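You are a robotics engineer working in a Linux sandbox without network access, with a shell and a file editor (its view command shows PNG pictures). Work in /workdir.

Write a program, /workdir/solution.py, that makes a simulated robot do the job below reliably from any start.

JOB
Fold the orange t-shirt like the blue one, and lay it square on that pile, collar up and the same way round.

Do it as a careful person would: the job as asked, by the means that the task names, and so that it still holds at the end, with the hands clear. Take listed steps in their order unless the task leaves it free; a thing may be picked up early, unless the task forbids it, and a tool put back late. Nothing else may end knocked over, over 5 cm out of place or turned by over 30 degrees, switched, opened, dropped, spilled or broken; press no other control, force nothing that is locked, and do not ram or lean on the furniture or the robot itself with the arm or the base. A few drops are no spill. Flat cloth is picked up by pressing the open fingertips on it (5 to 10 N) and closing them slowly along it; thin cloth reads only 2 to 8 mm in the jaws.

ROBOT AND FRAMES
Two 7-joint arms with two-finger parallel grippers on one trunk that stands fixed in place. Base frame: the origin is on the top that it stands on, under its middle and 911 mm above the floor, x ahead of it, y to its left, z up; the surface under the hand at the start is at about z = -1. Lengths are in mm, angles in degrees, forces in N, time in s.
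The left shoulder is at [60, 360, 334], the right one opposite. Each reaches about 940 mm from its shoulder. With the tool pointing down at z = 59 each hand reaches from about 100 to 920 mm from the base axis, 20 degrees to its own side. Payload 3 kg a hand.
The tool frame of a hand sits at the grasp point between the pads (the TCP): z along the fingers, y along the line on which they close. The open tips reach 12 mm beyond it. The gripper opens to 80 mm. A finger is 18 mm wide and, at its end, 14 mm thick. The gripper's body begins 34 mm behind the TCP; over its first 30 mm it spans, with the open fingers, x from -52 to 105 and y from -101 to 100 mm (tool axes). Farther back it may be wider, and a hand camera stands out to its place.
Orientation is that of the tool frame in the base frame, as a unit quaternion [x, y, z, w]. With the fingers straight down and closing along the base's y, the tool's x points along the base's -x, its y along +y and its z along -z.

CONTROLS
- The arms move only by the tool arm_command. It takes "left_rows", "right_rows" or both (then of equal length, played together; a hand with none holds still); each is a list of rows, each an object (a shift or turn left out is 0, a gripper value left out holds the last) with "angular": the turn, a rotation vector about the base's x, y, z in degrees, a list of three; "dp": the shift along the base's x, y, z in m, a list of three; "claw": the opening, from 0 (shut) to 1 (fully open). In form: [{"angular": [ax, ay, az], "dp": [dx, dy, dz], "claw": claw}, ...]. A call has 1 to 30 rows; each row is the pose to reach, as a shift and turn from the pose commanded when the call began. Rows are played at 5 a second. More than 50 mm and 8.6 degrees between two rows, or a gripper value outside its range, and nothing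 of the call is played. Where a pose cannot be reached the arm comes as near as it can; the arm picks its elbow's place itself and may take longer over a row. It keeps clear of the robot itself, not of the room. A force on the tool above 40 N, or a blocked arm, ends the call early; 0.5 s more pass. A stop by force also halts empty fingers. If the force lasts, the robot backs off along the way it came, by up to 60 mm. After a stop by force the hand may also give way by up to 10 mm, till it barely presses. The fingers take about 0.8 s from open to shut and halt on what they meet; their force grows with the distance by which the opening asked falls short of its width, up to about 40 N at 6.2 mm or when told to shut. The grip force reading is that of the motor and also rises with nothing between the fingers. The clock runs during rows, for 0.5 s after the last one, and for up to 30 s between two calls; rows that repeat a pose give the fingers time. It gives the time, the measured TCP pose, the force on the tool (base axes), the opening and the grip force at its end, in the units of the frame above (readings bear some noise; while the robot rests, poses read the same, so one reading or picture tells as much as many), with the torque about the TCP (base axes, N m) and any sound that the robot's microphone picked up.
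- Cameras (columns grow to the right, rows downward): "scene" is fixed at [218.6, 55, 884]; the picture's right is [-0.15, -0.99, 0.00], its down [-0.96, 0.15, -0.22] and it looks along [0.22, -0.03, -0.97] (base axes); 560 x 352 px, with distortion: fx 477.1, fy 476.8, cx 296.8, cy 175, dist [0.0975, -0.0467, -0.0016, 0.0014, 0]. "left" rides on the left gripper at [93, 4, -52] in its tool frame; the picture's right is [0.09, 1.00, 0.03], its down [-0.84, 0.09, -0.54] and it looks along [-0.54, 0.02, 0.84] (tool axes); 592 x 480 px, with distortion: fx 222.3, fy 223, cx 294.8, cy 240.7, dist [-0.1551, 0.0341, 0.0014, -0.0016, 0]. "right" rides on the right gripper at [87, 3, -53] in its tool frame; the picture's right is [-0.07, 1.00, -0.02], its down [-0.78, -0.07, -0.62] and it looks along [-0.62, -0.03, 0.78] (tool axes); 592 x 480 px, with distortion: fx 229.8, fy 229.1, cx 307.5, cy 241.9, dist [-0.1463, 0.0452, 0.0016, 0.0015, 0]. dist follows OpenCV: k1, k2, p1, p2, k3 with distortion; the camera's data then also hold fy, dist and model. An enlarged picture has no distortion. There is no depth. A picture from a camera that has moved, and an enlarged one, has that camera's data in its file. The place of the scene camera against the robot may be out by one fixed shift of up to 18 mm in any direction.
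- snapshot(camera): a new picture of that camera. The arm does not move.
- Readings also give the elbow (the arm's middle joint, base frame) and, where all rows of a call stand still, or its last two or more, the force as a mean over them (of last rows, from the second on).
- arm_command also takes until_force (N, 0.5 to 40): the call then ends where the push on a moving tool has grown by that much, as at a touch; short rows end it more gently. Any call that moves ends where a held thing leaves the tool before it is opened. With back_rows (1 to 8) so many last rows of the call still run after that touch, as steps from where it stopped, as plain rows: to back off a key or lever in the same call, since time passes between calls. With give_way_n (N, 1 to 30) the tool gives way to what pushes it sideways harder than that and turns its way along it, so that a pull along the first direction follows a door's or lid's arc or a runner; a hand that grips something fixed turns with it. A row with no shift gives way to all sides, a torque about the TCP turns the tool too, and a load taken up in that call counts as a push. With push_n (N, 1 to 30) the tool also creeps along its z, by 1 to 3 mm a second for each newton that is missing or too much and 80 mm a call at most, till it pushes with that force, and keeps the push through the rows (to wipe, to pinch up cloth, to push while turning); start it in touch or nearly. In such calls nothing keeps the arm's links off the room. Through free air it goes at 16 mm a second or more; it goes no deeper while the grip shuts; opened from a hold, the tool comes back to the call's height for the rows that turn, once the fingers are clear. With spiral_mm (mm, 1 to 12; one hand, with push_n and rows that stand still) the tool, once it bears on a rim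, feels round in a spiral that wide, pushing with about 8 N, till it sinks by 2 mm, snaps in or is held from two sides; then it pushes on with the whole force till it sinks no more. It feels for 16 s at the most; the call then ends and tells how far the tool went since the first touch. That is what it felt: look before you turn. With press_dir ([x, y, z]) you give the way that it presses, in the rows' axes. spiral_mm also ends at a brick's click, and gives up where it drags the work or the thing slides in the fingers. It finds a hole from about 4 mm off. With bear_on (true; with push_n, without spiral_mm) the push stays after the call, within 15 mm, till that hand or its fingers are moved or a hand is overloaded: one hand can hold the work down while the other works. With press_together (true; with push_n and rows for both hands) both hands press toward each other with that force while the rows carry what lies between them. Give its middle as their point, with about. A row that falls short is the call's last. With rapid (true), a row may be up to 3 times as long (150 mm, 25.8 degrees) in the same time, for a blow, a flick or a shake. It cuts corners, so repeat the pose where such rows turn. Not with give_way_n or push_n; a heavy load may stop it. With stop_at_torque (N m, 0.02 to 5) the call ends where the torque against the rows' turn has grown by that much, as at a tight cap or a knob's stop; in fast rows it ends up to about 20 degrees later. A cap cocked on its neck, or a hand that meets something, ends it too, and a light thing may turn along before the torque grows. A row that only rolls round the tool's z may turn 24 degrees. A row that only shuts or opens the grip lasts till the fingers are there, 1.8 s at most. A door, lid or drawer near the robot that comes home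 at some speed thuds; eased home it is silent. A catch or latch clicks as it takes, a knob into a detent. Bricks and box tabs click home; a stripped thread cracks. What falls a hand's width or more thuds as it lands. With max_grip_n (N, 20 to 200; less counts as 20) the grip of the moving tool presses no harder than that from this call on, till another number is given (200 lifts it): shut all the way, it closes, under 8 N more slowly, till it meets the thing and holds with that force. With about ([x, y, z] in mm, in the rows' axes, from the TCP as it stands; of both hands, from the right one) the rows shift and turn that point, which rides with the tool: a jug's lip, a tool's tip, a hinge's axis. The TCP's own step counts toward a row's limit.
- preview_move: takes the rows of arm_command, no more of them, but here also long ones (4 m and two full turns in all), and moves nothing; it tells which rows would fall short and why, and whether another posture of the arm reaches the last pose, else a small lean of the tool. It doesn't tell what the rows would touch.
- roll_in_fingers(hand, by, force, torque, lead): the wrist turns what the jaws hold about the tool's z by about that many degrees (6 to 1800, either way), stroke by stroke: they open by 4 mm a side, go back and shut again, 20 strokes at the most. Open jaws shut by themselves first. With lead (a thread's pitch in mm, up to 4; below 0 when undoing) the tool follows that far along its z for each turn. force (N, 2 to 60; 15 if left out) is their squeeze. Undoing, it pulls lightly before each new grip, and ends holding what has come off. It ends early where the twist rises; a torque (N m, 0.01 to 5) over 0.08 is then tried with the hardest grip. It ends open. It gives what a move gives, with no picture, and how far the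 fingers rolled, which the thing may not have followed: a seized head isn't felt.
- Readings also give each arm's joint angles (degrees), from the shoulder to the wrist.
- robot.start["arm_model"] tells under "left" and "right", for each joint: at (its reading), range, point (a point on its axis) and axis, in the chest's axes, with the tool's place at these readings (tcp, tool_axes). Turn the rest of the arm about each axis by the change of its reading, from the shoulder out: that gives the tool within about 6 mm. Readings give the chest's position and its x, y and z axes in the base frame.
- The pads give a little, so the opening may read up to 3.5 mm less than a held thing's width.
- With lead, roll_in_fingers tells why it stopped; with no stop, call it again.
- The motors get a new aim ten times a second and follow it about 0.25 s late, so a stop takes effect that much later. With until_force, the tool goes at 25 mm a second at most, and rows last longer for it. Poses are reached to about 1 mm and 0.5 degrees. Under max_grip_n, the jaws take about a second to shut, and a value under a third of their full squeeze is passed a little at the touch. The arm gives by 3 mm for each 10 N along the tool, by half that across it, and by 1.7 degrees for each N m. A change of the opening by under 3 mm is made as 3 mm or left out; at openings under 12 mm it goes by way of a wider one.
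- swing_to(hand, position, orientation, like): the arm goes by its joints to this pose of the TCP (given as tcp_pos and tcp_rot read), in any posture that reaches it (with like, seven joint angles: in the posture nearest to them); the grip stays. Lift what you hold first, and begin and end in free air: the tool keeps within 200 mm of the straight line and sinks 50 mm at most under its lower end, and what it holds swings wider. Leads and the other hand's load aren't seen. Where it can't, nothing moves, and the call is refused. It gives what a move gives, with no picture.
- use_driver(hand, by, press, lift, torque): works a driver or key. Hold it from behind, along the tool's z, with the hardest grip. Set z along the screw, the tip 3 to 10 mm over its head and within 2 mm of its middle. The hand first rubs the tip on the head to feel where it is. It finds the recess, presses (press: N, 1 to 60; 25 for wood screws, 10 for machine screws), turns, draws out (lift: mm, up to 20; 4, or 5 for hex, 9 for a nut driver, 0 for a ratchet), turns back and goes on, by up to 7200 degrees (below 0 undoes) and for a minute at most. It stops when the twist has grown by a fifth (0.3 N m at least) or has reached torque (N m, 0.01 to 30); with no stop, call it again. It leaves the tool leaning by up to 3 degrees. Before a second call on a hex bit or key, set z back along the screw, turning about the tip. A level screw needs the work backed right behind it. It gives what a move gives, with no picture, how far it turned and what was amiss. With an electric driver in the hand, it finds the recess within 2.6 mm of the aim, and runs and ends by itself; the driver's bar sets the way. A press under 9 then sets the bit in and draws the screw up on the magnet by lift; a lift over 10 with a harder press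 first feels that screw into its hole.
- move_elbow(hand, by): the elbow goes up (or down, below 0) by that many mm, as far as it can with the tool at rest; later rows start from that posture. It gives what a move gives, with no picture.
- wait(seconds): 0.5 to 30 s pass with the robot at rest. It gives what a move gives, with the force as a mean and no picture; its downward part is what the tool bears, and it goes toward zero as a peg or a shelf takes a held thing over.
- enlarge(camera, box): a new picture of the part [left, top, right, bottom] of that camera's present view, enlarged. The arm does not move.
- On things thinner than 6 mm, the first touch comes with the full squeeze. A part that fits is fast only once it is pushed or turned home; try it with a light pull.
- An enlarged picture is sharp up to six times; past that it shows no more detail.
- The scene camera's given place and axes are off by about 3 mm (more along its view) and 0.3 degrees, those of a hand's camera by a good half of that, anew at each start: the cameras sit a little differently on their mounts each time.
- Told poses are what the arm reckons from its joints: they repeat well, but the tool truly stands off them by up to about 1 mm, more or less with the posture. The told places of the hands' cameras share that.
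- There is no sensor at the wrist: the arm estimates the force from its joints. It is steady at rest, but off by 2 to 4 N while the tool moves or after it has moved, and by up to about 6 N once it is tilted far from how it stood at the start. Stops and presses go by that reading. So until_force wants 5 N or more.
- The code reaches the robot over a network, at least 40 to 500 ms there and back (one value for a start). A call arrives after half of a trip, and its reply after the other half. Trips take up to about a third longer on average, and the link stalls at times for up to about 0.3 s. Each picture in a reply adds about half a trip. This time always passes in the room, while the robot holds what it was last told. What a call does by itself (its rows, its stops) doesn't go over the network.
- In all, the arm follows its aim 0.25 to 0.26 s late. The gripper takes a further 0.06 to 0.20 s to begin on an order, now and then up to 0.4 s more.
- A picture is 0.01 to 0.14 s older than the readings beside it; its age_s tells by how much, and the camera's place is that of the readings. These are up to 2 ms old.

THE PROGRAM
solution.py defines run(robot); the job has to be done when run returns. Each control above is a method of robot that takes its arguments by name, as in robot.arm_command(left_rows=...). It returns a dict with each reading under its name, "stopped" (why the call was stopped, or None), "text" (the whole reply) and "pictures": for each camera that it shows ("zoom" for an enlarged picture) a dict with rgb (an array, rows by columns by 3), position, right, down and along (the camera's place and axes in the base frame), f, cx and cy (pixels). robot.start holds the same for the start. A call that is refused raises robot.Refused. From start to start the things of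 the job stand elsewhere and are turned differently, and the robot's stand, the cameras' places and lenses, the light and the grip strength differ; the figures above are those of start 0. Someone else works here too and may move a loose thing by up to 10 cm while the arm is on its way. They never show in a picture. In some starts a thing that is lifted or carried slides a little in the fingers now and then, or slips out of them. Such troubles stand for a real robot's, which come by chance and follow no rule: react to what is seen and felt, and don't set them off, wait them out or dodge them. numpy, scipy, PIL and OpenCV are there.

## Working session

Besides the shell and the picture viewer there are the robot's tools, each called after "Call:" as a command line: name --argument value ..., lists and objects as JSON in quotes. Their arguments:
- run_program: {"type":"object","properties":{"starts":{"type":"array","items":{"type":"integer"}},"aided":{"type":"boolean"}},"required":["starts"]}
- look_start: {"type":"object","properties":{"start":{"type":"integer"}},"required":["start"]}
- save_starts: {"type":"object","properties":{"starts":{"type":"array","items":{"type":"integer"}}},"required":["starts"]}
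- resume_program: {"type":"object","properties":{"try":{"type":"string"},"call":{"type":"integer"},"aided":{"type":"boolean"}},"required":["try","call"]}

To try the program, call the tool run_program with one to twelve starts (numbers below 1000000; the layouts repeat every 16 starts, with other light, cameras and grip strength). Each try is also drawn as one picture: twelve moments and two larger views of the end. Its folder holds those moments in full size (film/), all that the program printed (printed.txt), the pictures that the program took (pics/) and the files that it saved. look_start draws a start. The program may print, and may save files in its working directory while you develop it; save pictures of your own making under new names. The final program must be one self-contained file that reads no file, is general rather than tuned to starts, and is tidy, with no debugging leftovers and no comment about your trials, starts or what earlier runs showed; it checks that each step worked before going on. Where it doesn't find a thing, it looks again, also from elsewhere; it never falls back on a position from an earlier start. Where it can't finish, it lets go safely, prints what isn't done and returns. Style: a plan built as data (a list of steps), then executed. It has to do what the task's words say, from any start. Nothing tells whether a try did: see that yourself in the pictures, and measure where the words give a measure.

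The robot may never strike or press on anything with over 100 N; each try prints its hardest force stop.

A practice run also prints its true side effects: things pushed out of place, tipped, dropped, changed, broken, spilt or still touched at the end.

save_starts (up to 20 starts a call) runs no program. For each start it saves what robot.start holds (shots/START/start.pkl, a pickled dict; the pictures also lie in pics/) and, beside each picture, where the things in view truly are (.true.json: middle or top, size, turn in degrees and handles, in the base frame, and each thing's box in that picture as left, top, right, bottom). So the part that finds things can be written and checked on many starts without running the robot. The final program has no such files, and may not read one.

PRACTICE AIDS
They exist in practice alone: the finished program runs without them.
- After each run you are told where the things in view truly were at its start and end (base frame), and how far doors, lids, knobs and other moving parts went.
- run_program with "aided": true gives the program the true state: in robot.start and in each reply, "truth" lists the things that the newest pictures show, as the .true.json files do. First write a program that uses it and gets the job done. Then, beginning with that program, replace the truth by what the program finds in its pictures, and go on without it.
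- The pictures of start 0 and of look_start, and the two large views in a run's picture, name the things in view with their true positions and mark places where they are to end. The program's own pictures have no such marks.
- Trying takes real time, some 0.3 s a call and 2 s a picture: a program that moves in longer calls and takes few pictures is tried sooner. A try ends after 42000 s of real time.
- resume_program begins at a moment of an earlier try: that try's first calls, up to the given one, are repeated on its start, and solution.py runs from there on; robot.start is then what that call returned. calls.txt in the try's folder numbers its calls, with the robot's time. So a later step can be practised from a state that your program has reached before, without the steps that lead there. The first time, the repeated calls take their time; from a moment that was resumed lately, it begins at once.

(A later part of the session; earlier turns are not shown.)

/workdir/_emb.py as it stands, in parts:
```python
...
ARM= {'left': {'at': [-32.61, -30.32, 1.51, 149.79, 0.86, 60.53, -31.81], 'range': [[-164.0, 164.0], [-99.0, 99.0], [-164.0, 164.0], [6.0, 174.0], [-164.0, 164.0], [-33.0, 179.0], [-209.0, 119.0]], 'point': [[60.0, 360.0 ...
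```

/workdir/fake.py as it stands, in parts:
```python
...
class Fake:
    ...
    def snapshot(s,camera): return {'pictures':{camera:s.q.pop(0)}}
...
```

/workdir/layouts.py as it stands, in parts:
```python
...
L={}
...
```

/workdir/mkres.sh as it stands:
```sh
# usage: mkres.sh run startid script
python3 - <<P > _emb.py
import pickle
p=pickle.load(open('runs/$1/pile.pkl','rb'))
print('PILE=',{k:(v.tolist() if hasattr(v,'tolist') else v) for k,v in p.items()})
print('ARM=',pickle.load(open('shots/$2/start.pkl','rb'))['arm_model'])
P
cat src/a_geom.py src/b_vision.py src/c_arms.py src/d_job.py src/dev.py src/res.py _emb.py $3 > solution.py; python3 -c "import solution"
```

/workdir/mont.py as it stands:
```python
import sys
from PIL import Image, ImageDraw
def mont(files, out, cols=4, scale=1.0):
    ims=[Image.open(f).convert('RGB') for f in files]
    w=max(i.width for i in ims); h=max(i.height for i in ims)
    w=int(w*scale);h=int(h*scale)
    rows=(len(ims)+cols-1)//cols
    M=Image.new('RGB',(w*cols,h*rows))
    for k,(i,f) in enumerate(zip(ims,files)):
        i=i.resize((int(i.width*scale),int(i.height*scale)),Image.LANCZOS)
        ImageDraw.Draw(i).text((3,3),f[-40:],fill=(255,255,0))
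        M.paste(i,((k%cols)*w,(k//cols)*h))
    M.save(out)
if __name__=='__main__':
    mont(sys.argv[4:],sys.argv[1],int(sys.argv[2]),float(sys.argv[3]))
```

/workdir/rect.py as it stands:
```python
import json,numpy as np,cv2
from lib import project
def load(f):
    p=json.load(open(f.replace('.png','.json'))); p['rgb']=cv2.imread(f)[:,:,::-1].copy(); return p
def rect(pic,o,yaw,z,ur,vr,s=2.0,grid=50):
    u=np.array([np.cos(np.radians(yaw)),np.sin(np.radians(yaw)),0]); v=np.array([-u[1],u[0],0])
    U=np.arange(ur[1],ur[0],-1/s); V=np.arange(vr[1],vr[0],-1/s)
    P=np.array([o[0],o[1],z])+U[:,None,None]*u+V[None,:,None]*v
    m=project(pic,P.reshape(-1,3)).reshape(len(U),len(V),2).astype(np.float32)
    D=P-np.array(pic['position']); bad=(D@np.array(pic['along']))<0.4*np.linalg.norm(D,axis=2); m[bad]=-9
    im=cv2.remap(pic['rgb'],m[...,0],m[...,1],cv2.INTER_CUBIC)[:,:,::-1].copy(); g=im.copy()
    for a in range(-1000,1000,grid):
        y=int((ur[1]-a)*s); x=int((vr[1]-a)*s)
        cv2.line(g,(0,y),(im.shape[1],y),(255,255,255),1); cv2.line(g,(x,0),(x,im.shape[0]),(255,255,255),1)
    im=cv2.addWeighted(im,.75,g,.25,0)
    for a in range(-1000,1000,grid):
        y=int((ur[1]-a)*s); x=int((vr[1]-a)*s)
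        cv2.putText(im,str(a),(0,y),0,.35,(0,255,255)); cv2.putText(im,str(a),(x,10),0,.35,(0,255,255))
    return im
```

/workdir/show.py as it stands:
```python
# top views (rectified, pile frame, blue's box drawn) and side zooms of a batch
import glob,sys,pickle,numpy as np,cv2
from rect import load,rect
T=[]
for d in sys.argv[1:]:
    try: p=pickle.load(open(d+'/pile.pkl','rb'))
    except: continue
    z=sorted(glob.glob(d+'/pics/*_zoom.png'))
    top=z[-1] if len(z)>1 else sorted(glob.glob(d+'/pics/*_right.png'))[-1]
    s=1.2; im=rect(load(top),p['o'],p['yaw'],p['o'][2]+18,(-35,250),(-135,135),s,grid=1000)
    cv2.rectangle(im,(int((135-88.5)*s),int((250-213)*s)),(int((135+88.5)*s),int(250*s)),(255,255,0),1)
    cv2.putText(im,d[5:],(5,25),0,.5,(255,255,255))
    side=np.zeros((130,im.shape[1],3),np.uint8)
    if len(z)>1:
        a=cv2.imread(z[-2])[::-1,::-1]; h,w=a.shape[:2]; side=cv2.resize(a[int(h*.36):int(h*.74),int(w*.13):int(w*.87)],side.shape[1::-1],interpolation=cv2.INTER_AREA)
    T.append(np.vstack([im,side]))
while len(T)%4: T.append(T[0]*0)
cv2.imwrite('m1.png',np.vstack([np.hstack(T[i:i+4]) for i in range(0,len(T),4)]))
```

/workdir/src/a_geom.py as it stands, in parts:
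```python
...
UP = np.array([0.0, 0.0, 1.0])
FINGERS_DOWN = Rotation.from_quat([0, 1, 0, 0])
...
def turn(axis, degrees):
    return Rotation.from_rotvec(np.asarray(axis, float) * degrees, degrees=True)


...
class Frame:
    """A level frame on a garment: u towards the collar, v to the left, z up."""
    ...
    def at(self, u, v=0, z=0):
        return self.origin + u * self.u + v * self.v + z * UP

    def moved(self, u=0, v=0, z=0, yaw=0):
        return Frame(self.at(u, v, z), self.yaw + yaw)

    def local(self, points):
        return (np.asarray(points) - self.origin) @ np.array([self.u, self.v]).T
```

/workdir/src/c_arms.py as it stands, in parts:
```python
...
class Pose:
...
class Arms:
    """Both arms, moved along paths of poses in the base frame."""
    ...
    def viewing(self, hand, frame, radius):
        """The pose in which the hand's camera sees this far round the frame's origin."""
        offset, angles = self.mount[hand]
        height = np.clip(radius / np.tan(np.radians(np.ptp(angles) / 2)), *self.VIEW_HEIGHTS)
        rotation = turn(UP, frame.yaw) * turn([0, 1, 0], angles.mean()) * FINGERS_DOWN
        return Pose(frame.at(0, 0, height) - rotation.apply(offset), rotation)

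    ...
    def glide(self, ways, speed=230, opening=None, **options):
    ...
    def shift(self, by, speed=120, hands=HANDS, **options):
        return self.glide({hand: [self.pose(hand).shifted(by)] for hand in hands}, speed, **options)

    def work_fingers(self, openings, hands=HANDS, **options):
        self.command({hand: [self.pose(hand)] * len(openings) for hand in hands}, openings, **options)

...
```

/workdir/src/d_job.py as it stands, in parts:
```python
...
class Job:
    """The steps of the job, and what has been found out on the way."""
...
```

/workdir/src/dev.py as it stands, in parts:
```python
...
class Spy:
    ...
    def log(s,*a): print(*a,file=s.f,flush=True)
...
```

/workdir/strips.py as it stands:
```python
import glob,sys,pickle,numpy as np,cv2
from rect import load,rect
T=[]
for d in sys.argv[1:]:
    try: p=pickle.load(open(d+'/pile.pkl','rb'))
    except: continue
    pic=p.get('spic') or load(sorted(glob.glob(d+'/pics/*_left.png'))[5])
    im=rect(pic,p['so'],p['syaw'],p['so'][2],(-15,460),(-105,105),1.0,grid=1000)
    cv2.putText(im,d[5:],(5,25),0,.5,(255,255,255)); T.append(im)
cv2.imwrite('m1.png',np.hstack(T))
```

```bash
cd /workdir; for d in runs/018*; do echo "== $d"; grep '^@' $d/log.txt | grep -v 'measure table'; done; python3 - <<'E'
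s=open('show.py').read()
s=s.replace("top=z[-1] if len(z)>1","top=z[-1] if len(z)>0").replace("T.append(np.vstack([im,side]))","T.append(np.vstack([im,side]) if len(z)>1 else im)")
open('show.py','w').write(s)
E
python3 show.py runs/018*
```

```text
== runs/018_start113
@pinch_side moved 3 table -6.8 [3.2, 7.5]
@measure_strip r [-84, -81, -78, -76, -71] l [76, 78, 80, 73, 72] L 450 own [[4, 2], [4, -12], [343, 49], [331, -85]] neck [431, 8]
@pinch_middle moved 4 [9.9, 8.5] free
@bring_to_pile moved 8 [9.9, 8.5] free
@lay [42, 35, 20] free
@inspect corn [[196, -89], [196, 84], [1, 72], [4, -82]] own [[207, 20], [202, -15], [120, 51], [117, -82]] neck [205, 1] h 34
@inspect edges [-3, -3] [4, -7] size (227, 174) fill 0.92
== runs/018_start116
@pinch_side moved 6 table -9.6 [3.6, 3.4]
@measure_strip r [-79, -80, -78, -84, -75] l [73, 79, 81, 76, 75] L 437 own [[9, -2], [3, -6], [345, 62], [333, -82]] neck [430, 2]
@pinch_middle moved 4 [8.8, 8.1] free
@bring_to_pile moved 3 [8.3, 8.1] free
@lay [43, 35, 22] (66, 'he other arm')
@inspect corn [[198, -97], [210, 82], [8, 73], [11, -76]] own [[208, 4], [212, -31], [131, 64], [132, -78]] neck [214, 2] h 29
@inspect edges [4, -3] [6, -10] size (218, 175) fill 0.91
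== runs/018_start117
@pinch_side moved 4 table -10.0 [3.2, 3.8]
@measure_strip r [-84, -78, -76, -73, -70] l [82, 79, 77, 72, 72] L 445 own [[5, 13], [10, -5], [346, 39], [305, -64]] neck [435, 11]
@pinch_middle moved 6 [7.5, 8.5] free
@bring_to_pile moved 7 [7.4, 8.1] (69, 'he other arm')
@lay [43, 35, 22] (63, 'he other arm')
@inspect corn [[211, -75], [205, 92], [3, 66], [0, -74]] own [[217, 60], [200, -47], [129, 37], [98, -79]] neck [211, 1] h 33
@inspect edges [-8, -14] [11, 1] size (230, 195) fill 0.89
== runs/018_start118
@pinch_side moved 2 table -6.4 [3.6, 4.0]
@measure_strip r [-80, -79, -80, -80, -75] l [78, 80, 81, 79, 81] L 445 own [[5, 3], [5, 0], [344, 52], [348, -79]] neck [432, -8]
@pinch_middle moved 3 [8.0, 8.8] free
@bring_to_pile moved 2 [8.0, 8.8] free
@lay [38, 35, 10] free
@inspect corn [[196, -93], [186, 100], [0, 70], [-1, -82]] own [[207, 14], [205, -24], [116, 67], [159, -48]] neck [206, 3] h 33
@inspect edges [-2, -4] [11, 14] size (228, 199) fill 0.86
== runs/018_start119
@pinch_side moved 4 table -10.0 [3.5, 3.5]
@measure_strip r [-81, -77, -78, -94, -77] l [77, 78, 78, 77, 78] L 442 own [[8, -4], [6, -7], [345, 65], [348, -85]] neck [433, 10]
@pinch_middle moved 8 [9.0, 8.7] free
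@bring_to_pile moved 7 [8.4, 8.7] free
@lay [44, 35, 24] free
@inspect corn [[200, -81], [202, 94], [1, 80], [-1, -71]] own [[210, 9], [203, -18], [153, 54], [163, -58]] neck [211, 4] h 29
@inspect edges [-6, 0] [6, 9] size (228, 189) fill 0.9
== runs/018_start121
@pinch_side moved 7 table -4.2 [3.6, 4.0]
@measure_strip r [-80, -83, -82, -87, -76] l [76, 82, 84, 79, 77] L 445 own [[14, -2], [12, -6], [350, 63], [340, -85]] neck [437, 1]
@pinch_middle moved 4 [8.3, 8.6] free
@bring_to_pile moved 4 [7.9, 7.9] free
@lay [57, 57, 38] free
@inspect corn [[195, 86], [-8, 69], [-1, -82], [192, -94]] own [[198, 2], [204, -35], [117, 64], [119, -81]] neck [206, 7] h 31
@inspect edges [-9, -4] [3, -3] size (229, 185) fill 0.92
== runs/018_start123
@pinch_side moved 0 table -0.7 [2.9, 3.2]
@FAIL fold_sides Trouble('stopped in row 13 (left hand): the force on the tool passed its limit at 40 N (the readings are from after the stop); the commanded pose is now the measured one')
@FAIL search Trouble('could not find the spread orange t-shirt')
== runs/018_start125
@pinch_side moved 3 table -2.4 [3.1, 3.5]
@measure_strip r [-80, -83, -82, -80, -76] l [84, 82, 83, 79, 78] L 442 own [[3, 19], [2, -5], [341, 62], [336, -74]] neck [432, 5]
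@pinch_middle moved 4 [7.7, 7.7] free
@bring_to_pile moved 6 [7.7, 7.6] free
@lay [42, 35, 18] free
@inspect corn [[197, -96], [201, 91], [6, 86], [-2, -73]] own [[206, 27], [208, -39], [123, 71], [152, -5]] neck [211, 4] h 30
@inspect edges [-5, -6] [11, 3] size (232, 190) fill 0.9
```

View /workdir/m1.png

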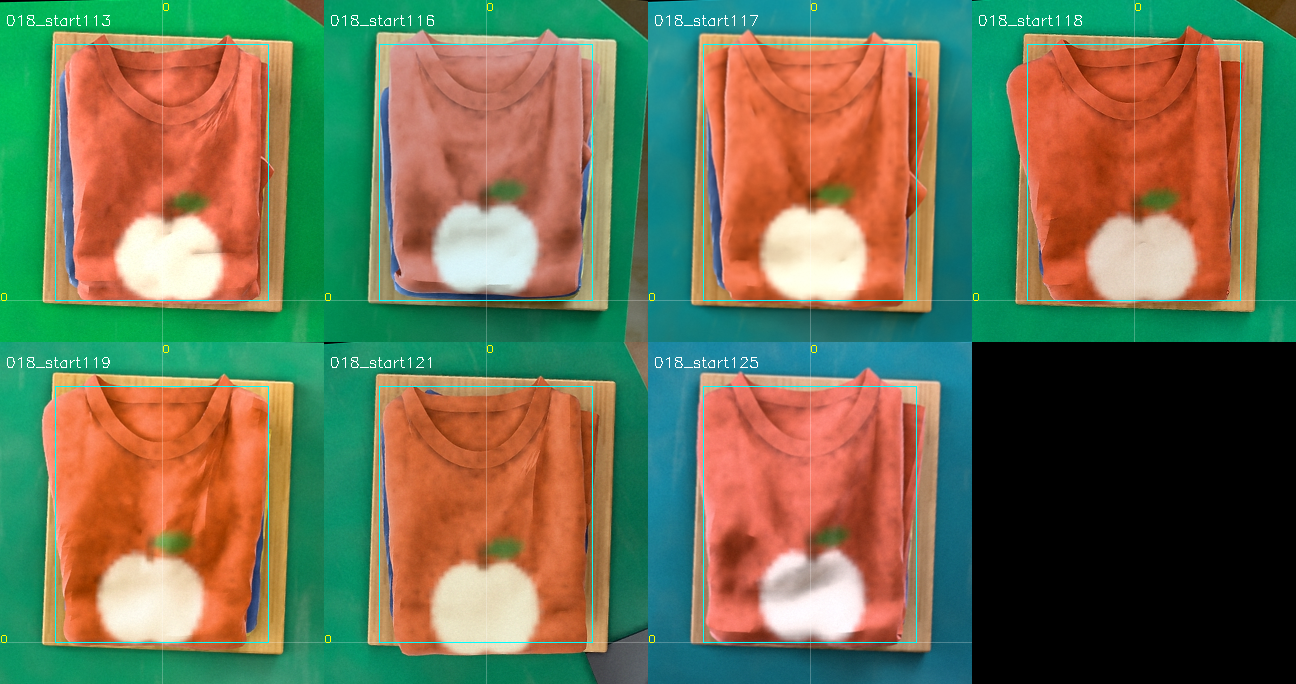

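```bash
cd /workdir && grep '^ #' runs/018_start123/log.txt | sed -n 5,13p | cut -c1-230; python3 mont.py m2.png 3 0.9 $(ls runs/018_start123/pics/*_left.png | sed -n '2,6p') runs/018_start123/pics/000_scene.png; python3 strips.py runs/018*
```

```text
 #13 t=13.9 L [656 144  32] fz=0.0 w=40.0 g=0.1 q=[8, 42, 12, 106, -14, 33, 42] R [264  52  32] fz=0.9 w=40.0 g=0.2 q=[42, 25, 17, 142, -26, 16, 70]
 #14 t=15.8 L [656 144  15] fz=1.1 w=40.0 g=0.1 q=[9, 44, 11, 105, -15, 32, 42] R [264  52  15] fz=3.1 w=40.0 g=0.0 q=[44, 28, 14, 141, -28, 14, 72] stopped in row 7 (right hand): the force on the tool changed by as much as was as
 #15 t=18.8 L [657 143  14] fz=8.8 w=2.9 g=44.6 q=[9, 44, 11, 105, -15, 32, 43] R [264  53  14] fz=8.6 w=3.2 g=37.1 q=[44, 28, 14, 141, -28, 14, 71]
 #16 t=21.0 L [658 144 185] fz=-0.2 w=2.9 g=44.6 q=[6, 26, 15, 107, -8, 49, 38] R [259  50 186] fz=0.1 w=3.2 g=37.8 q=[32, -2, 32, 145, 2, 37, 50]
 #17 t=23.4 L [696  35 358] fz=-1.9 w=2.9 g=44.8 q=[16, 32, 16, 71, -9, 78, 47] R [299 -78 359] fz=-0.2 w=3.2 g=37.0 q=[31, -34, 16, 147, 10, 67, 25]
 #18 t=27.8 L [619 300 164] fz=0.8 w=2.9 g=44.7 q=[-3, 16, 9, 125, -4, 39, 25] R [224 186 163] fz=1.7 w=3.2 g=37.1 q=[41, 21, 33, 122, -17, 42, 69]
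 #19 t=30.8 L [652 182  46] fz=2.7 w=2.9 g=45.3 q=[-1, 38, 16, 115, -1, 24, 28] R [260  72  44] fz=2.2 w=3.2 g=37.0 q=[43, 26, 21, 134, -31, 33, 75] stops so far: 1, the hardest at 40 N stopped in row 13 (left hand): the force on 
 #20 t=32.6 L [651 182  46] fz=1.5 w=79.9 g=0.0 q=[-1, 38, 16, 115, -1, 24, 28] R [260  72  44] fz=1.2 w=79.6 g=0.1 q=[43, 26, 21, 134, -31, 33, 75] stops so far: 1, the hardest at 40 N
 #21 t=35.0 L [652 183 202] fz=0.0 w=79.9 g=0.1 q=[-4, 19, 19, 116, 4, 40, 28] R [259  72 199] fz=0.2 w=79.6 g=0.1 q=[37, 3, 30, 135, -11, 51, 59] stops so far: 1, the hardest at 40 N
```

View /workdir/m2.png

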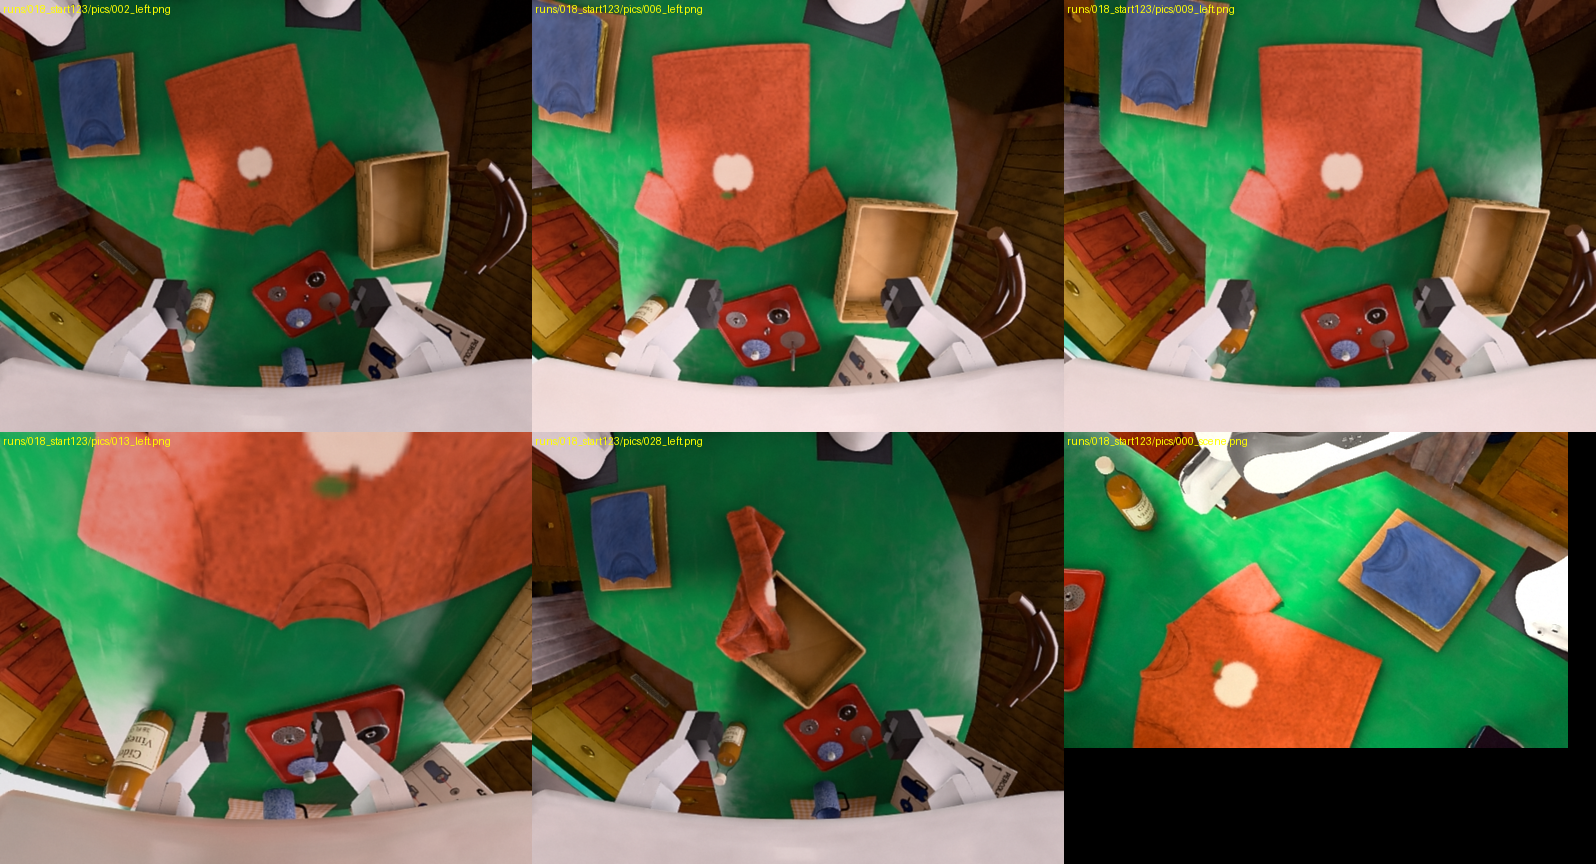

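View /workdir/runs/018_start123/film.png

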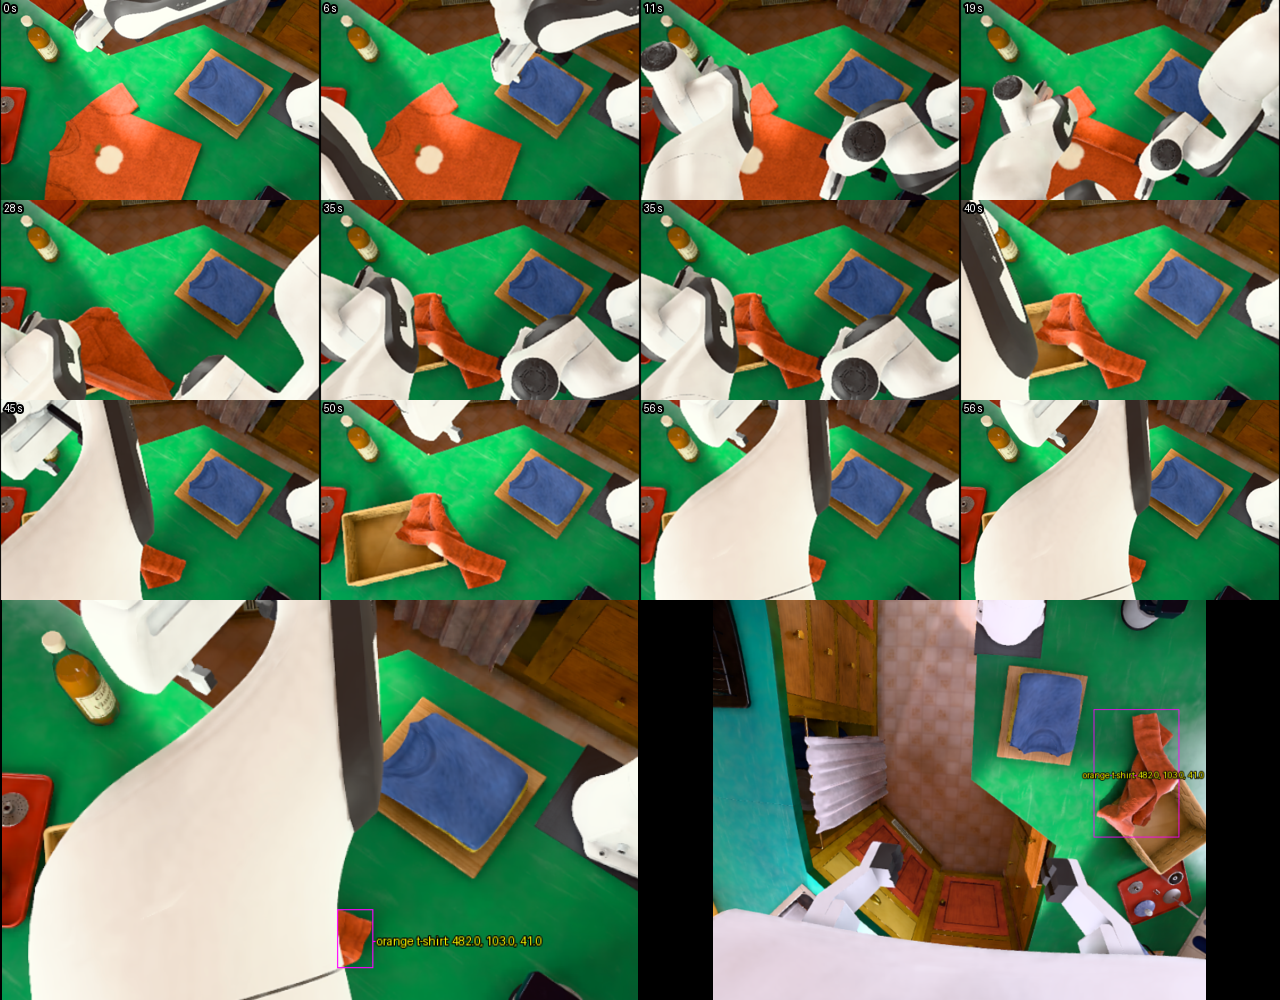

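```bash
cd /workdir && python3 - <<'E'
from layouts import *
for n in sorted(L):
    T=L[n]
    if 'splint basket' not in T or 'orange t-shirt' not in T: continue
    b=T['splint basket']; f=Frame(b['centre'],b['yaw']); c=f.local(T['orange t-shirt']['own_corners'][3])
    print(n,b['size'],c.round(),'gap',(np.abs(c)-np.array(b['size'][:2])/2).max().round())
E
cat > x2.py <<'E'
def run(robot):
    spy=Spy(robot); st=dict(robot.start); st['arm_model']=ARM; spy.start=st
    Arms.camera_mount=lambda s,h: (np.array([88,0,-52]),np.array([-15,50]))
    job=Job(spy); a=job.arms
    f=Frame([238,123,-0.7],13.2); u,v=f.local([517,447,0]); up=turn(UP,f.yaw)*FINGERS_DOWN
    def tl(tag,cam='left'):
        spy.snapshot(camera=cam); spy.log('@'+tag,spy.truth['orange t-shirt']['own_corners'],spy.truth.get('splint basket'))
    a.glide({'left':[Pose(f.at(u,v+5,150),turn(f.v,15)*up)],'right':[Pose(f.at(u,-100,150),up)]},opening=80)
    tl('over')
    a.shift(-125*UP,25,['left'],until_force=6)
    a.work_fingers([80]*5,['left'],push_n=12,bear_on=True)
    tl('held')
    a.glide({'right':[Pose(f.at(u,-100,30),up)]})
    a.shift(-30*UP,25,['right'],until_force=6)
    a.work_fingers([80]*5,['right'],push_n=12)
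    for k in range(3):
        a.shift(-12*f.v,20,['right'],push_n=12); spy.log('@F',a.state['left_contact_force'],a.state['right_contact_force']); tl('pull')
    a.shift(120*UP)
    a.glide({'left':[a.viewing('left',f.moved(220,60),300)],'right':[Pose(np.array([450,-230,300]),up)]})
    tl('end')
E
mkdir -p runs/018_start123; cp runs/018_start125/pile.pkl runs/018_start123/pile0.pkl; sh mkres.sh 018_start125 11 x2.py
```

```text
0 [218.0, 288.0, 85.0] [ 224. -103.] gap 115.0
1 [218.0, 288.0, 85.0] [162. -15.] gap 53.0
2 [218.0, 288.0, 85.0] [181. -70.] gap 72.0
3 [218.0, 288.0, 85.0] [146. -38.] gap 37.0
5 [218.0, 288.0, 85.0] [199.  20.] gap 90.0
6 [218.0, 288.0, 85.0] [226.   2.] gap 117.0
7 [218.0, 288.0, 85.0] [ 148. -165.] gap 39.0
8 [218.0, 288.0, 85.0] [130.  23.] gap 21.0
9 [218.0, 288.0, 85.0] [250.  -5.] gap 141.0
10 [218.0, 288.0, 85.0] [191.  61.] gap 82.0
11 [218.0, 288.0, 85.0] [ 113. -109.] gap 4.0
12 [218.0, 288.0, 85.0] [117. -42.] gap 8.0
14 [218.0, 288.0, 85.0] [247. -53.] gap 138.0
15 [218.0, 288.0, 85.0] [167. -53.] gap 58.0Traceback (most recent call last):
  File "<string>", line 1, in <module>
    import solution
  File "/workdir/solution.py", line 838, in <module>
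    PILE= {'o': [212.64493623800223, -153.8985541349194, 39.048456635948696], 'yaw': 14.197244644165039, 'so': [258.90430924079567, 195.10925245388069, 5.600000000000023], 'syaw': 11.419334345992695, 'spic': {'position': array([472.8, 245.7, 455.6]), 'right': array([-0.0915,  0.9957,  0.0099]), 'down': array([0.9562, 0.085 , 0.2803]), 'along': array([ 0.2782,  0.0351, -0.9599]), 'f': 220.8, 'cx': 296.0, 'cy': 229.5, 'fy': 221.9, 'dist': array([-1.361e-01,  4.050e-02, -1.000e-04, -4.000e-04,  0.000e+00]), 'model': 'radial', 'age_s': 0.107, 'rgb': array([[[114, 130, 194],
                                                                                                                                                                                                                             ^^^^^
NameError: name 'array' is not defined. Did you forget to import 'array'?
```

Call:
resume_program --try "018_start123" --call 9 --aided true

```text
start 123: the program crashed; ended at 8 s after 0 calls; force stops 0; side effects: none; picture: runs/019_start123/film.png
truly, at the start (base frame, mm): orange t-shirt middle [463.0, 176.0, 2.0], its own corners (two of the hem, then the upper outer ends) [[200.0, 285.0, 1.0], [275.0, -39.0, 2.0], [632.0, -44.0, 2.0], [517.0, 447.0, 7.0]], the middle of its top edge [660.0, 222.0, 1.0], 100% lying open; cider vinegar bottle middle [900.0, 16.0, 106.0], turned -67.0 degrees; splint basket middle [605.0, 577.0, 42.0], turned -80.0 degrees; folded blue t-shirt middle [320.0, -235.0, 37.0]
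truly, at the end (base frame, mm): orange t-shirt middle [463.0, 176.0, 2.0], its own corners (two of the hem, then the upper outer ends) [[200.0, 285.0, 1.0], [275.0, -39.0, 2.0], [632.0, -44.0, 2.0], [517.0, 447.0, 7.0]], the middle of its top edge [660.0, 222.0, 1.0], 100% lying open; folded blue t-shirt middle [320.0, -235.0, 37.0]; folded yellow t-shirt middle [314.0, -241.0, 17.0]; linen board middle [318.0, -239.0, 3.0], turned -92.0 degrees
Traceback (most recent call last):
  File "solution.py", line 838, in <module>
    PILE= {'o': [212.64493623800223, -153.8985541349194, 39.048456635948696], 'yaw': 14.197244644165039, 'so': [258.90430924079567, 195.10925245388069, 5.600000000000023], 'syaw': 11.419334345992695, 'spic': {'position': array([472.8, 245.7, 455.6]), 'right': array([-0.0915,  0.9957,  0.0099]), 'down': array([0.9562, 0.085 , 0.2803]), 'along': array([ 0.2782,  0.0351, -0.9599]), 'f': 220.8, 'cx': 296.0, 'cy': 229.5, 'fy': 221.9, 'dist': array([-1.361e-01,  4.050e-02, -1.000e-04, -4.000e-04,  0.000e+00]), 'model': 'radial', 'age_s': 0.107, 'rgb': array([[[114, 130, 194],
                                                                                                                                                                                                                             ^^^^^
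NameError: name 'array' is not defined. Did you forget to import 'array'?
```

```bash
cd /workdir && sed 's/q=\[[^]]*\]//g' runs/019*/log.txt | cut -c1-250; python3 mont.py m2.png 3 0.8 runs/019*/pics/*_left.png
```

```text
sed: can't read runs/019*/log.txt: No such file or directory
Traceback (most recent call last):
  File "/workdir/mont.py", line 15, in <module>
    mont(sys.argv[4:],sys.argv[1],int(sys.argv[2]),float(sys.argv[3]))
    ~~~~^^^^^^^^^^^^^^^^^^^^^^^^^^^^^^^^^^^^^^^^^^^^^^^^^^^^^^^^^^^^^^
  File "/workdir/mont.py", line 4, in mont
    ims=[Image.open(f).convert('RGB') for f in files]
         ~~~~~~~~~~^^^
FileNotFoundError: [Errno 2] No such file or directory: 'runs/019*/pics/*_left.png'
```

View /workdir/m2.png

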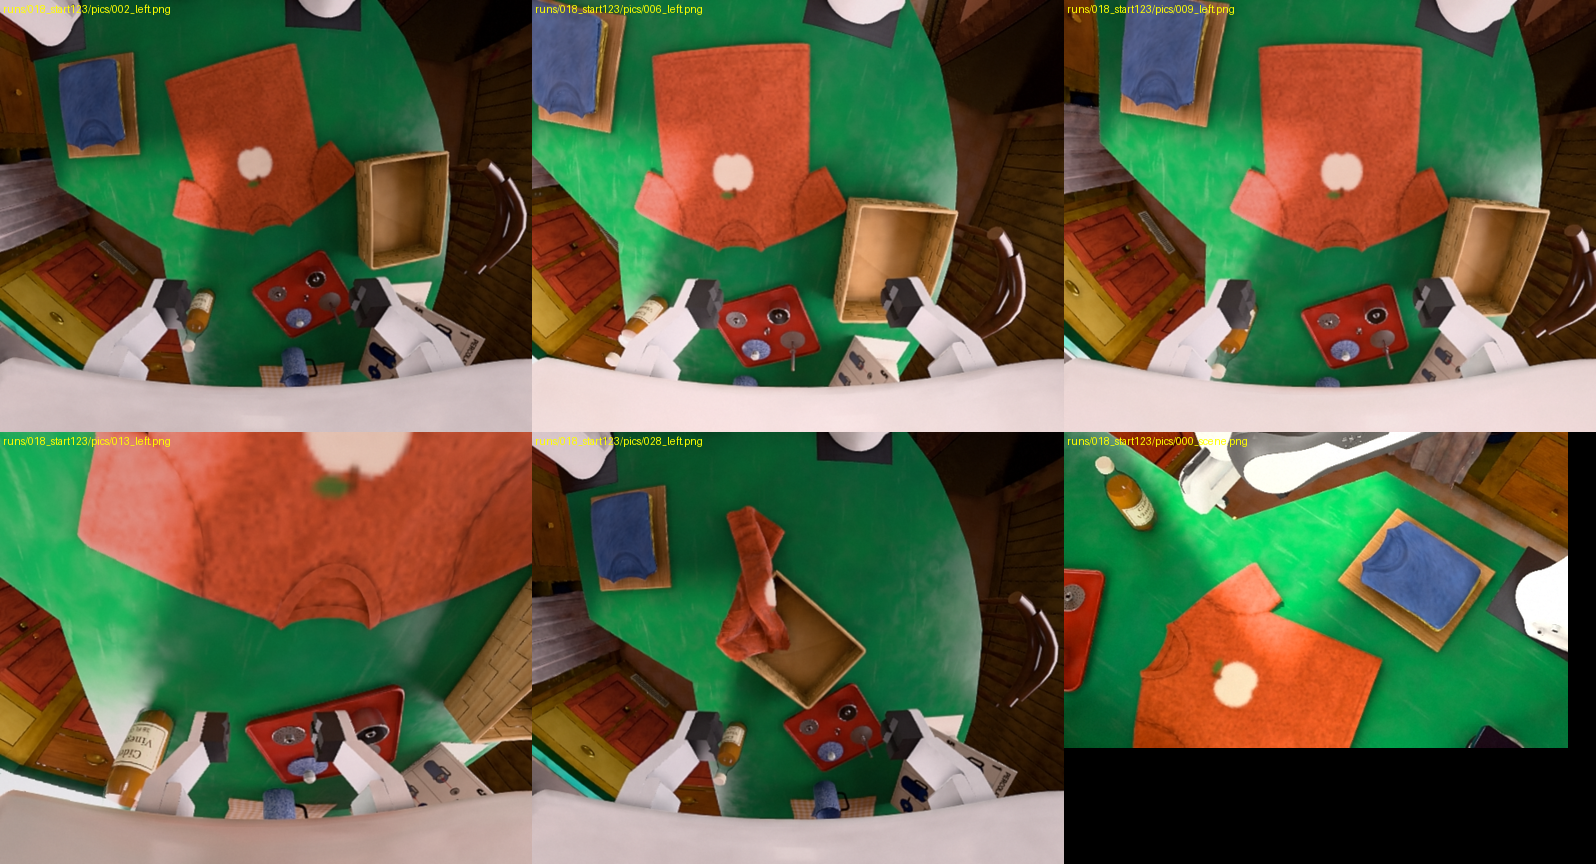

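```bash
cd /workdir && ls && cat mk.sh mkres.sh ex.sh && cat x2.py && cat src/dev.py src/res.py
```

```text
_emb.py
_x.py
e1.py
e2.py
e3.py
e4.py
e5.py
e6.py
e7.py
ex.sh
fake.py
hang.py
ids.py
kin.py
layouts.py
lib.py
log.txt
m1.png
m2.png
mk.sh
mkres.sh
mont.py
pics
pile.pkl
pk.py
rect.py
runs
shots
show.py
solution.py
src
src_v1
src_v2
start0
strips.py
tv.py
vars.py
x1.py
x2.py
cat src/a_geom.py src/b_vision.py src/c_arms.py src/d_job.py ids.py vars.py src/dev.py > solution.py; python3 -c "import solution"
# usage: mkres.sh run startid script
python3 - <<P > _emb.py
import pickle
p=pickle.load(open('runs/$1/pile.pkl','rb'))
print('PILE=',{k:(v.tolist() if hasattr(v,'tolist') else v) for k,v in p.items()})
print('ARM=',pickle.load(open('shots/$2/start.pkl','rb'))['arm_model'])
P
cat src/a_geom.py src/b_vision.py src/c_arms.py src/d_job.py src/dev.py src/res.py _emb.py $3 > solution.py; python3 -c "import solution"
# ex.sh run id "X"
(echo "X=dict($3)"; cat ${4:-x1.py}) > _x.py; sh mkres.sh $1 $2 _x.py
def run(robot):
    spy=Spy(robot); st=dict(robot.start); st['arm_model']=ARM; spy.start=st
    Arms.camera_mount=lambda s,h: (np.array([88,0,-52]),np.array([-15,50]))
    job=Job(spy); a=job.arms
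    f=Frame([238,123,-0.7],13.2); u,v=f.local([517,447,0]); up=turn(UP,f.yaw)*FINGERS_DOWN
    def tl(tag,cam='left'):
        spy.snapshot(camera=cam); spy.log('@'+tag,spy.truth['orange t-shirt']['own_corners'],spy.truth.get('splint basket'))
    a.glide({'left':[Pose(f.at(u,v+5,150),turn(f.v,15)*up)],'right':[Pose(f.at(u,-100,150),up)]},opening=80)
    tl('over')
    a.shift(-125*UP,25,['left'],until_force=6)
    a.work_fingers([80]*5,['left'],push_n=12,bear_on=True)
    tl('held')
    a.glide({'right':[Pose(f.at(u,-100,30),up)]})
    a.shift(-30*UP,25,['right'],until_force=6)
    a.work_fingers([80]*5,['right'],push_n=12)
    for k in range(3):
        a.shift(-12*f.v,20,['right'],push_n=12); spy.log('@F',a.state['left_contact_force'],a.state['right_contact_force']); tl('pull')
    a.shift(120*UP)
    a.glide({'left':[a.viewing('left',f.moved(220,60),300)],'right':[Pose(np.array([450,-230,300]),up)]})
    tl('end')

# ---- development wrapper
import pickle, time, traceback, re
class Spy:
    def __init__(s,r): s.r=r; s.start=r.start; s.Refused=r.Refused; s.truth={}; s.pics={}; s.f=open('log.txt','w'); s.n=0; s.take(r.start)
    def take(s,rep):
        s.pics.update(rep.get('pictures') or {})
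        for t in rep.get('truth') or []: s.truth[t['name']]=t
    def log(s,*a): print(*a,file=s.f,flush=True)
    def __getattr__(s,name):
        def call(**kw):
            rep=getattr(s.r,name)(**kw); s.take(rep); s.n+=1
            if 'left_tcp_pos' in rep and name not in('snapshot','enlarge'):
                ex=[l[:200] for l in rep['text'].split('\n') if not l.startswith(('left_','right_','chest','t:','left joints','right joints'))]
                s.log(f" #{s.n} t={rep['t']}",*[f"{h[0].upper()} {np.round(rep[h+'_tcp_pos']).astype(int)} fz={rep[h+'_contact_force'][2]} w={rep[h+'_grip_width']} g={rep[h+'_finger_force']} q={np.round(rep[h+'_joint angles']).astype(int).tolist()}" for h in HANDS],*ex)
            return rep
        return call
def project(pic,P):
    P=np.atleast_2d(np.array(P,float))-np.array(pic['position'])
    z=P@np.array(pic['along']); x=P@np.array(pic['right'])/z; y=P@np.array(pic['down'])/z
    k1,k2,p1,p2,k3=pic.get('dist',[0]*5); r2=x*x+y*y; g=1+k1*r2+k2*r2**2
    return np.stack([pic['f']*x*g+pic['cx'],pic['f']*y*g+pic['cy']],-1)
def ri(x): return np.round(x).astype(int).tolist()
def margin(spy,job):
    a=job.arms; d=a.pose('right').position-a.pose('left').position; d/=np.linalg.norm(d)
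    t=spy.preview_move(left_rows=[{'dp':(d*3*k/1000).tolist()} for k in range(1,25)],right_rows=[{} if 0 else {'dp':[0,0,0]} for k in range(1,25)])['text']
    m=re.search(r'row (\d+): ([^;)]*)',t); return (3*int(m[1]),m[2][-12:]) if m else 'free'
def report(spy,job,name):
    T=spy.truth.get('orange t-shirt'); L=lambda *a: spy.log('@'+name,*a); W=[job.arms.opening(h) for h in HANDS]
    if name=='measure': L('table',round(job.table,1),'pile',ri(job.pile.frame.origin),'W',job.pile.width(),'L',round(job.pile.length))
    if name=='pinch_side': L('moved',round(job.moved),'table',round(job.table,1),W)
    if name in('pinch_middle','bring_to_pile'): L('moved',round(job.moved),W,margin(spy,job))
    if name=='measure_strip':
        s=job.strip; r,l=s.sides(s.length*np.array([.04,.25,.5,.75,.88])); L('r',ri(r),'l',ri(l),'L',round(s.length),*(['own',ri(s.frame.local(T['own_corners'])),'neck',ri(s.frame.local(T['neck']))] if T else []))
        f=job.pile.frame; pickle.dump(dict(o=f.origin,yaw=f.yaw,so=s.frame.origin,syaw=s.frame.yaw,spic=spy.pics['left']),open('pile.pkl','wb'))
    if name=='lay': L(ri(job.release_point()),margin(spy,job))
    if name=='inspect':
        f=job.pile.frame; a=job.arms
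        if T: L('corn',ri(f.local(T['corners'])),'own',ri(f.local(T['own_corners'])),'neck',ri(f.local(T['neck'])),'h',round(T['top_z']-job.table-48))
        p=f.local(job.packet.outline); q=f.local(job.pile.outline); L('edges',ri(p.min(0)-q.min(0)),ri(p.max(0)-q.max(0)),'size',job.packet.grid.shape,'fill',round(job.packet.grid.mean(),2))
        box=[f.at(u,v,z) for u in (-25,240) for v in (-115,115) for z in (-25,45)]
        q=project(spy.pics['right'],box); lo=np.maximum(q.min(0),0); hi=np.minimum(q.max(0),[591,479])
        spy.enlarge(camera='right',box=[int(lo[0]),int(lo[1]),int(hi[0]),int(hi[1])])
real_run=run
def run(robot):
    spy=Spy(robot); t0=time.time()
    sid=IDS.get(tuple(map(float,robot.start['pictures']['scene']['position'])))
    var=VARS.get(sid) if isinstance(VARS,dict) else VARS[int(robot.start['left_tcp_pos'][0]*10)%len(VARS)]
    V.update(var or {})
    if var: spy.log('@variant',var)
    def wrapped(f):
        def g(job):
            try: f(job)
            except Exception as e: spy.log('@FAIL',f.__name__,repr(e)); spy.log(traceback.format_exc()); raise
            report(spy,job,f.__name__)
        return g
    w={s.action:wrapped(s.action) for s in PLAN}
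    PLAN[:]=[Step(s.aim,w[s.action],w.get(s.retry_from)) for s in PLAN]
    real_run(spy)

# ---- resume experiment
def tlog(spy,f,tag,cam='left'):
    spy.snapshot(camera=cam); T=spy.truth.get('orange t-shirt')
    l3=lambda P: ri(np.c_[np.atleast_2d(f.local(P)),np.atleast_2d(P)[:,2]-f.origin[2]])
    spy.log('@'+tag,'corn',ri(f.local(T['corners'])),'own',l3(T['own_corners']),'neck',l3(T['neck']),'top',round(T['top_z']-f.origin[2]))
```

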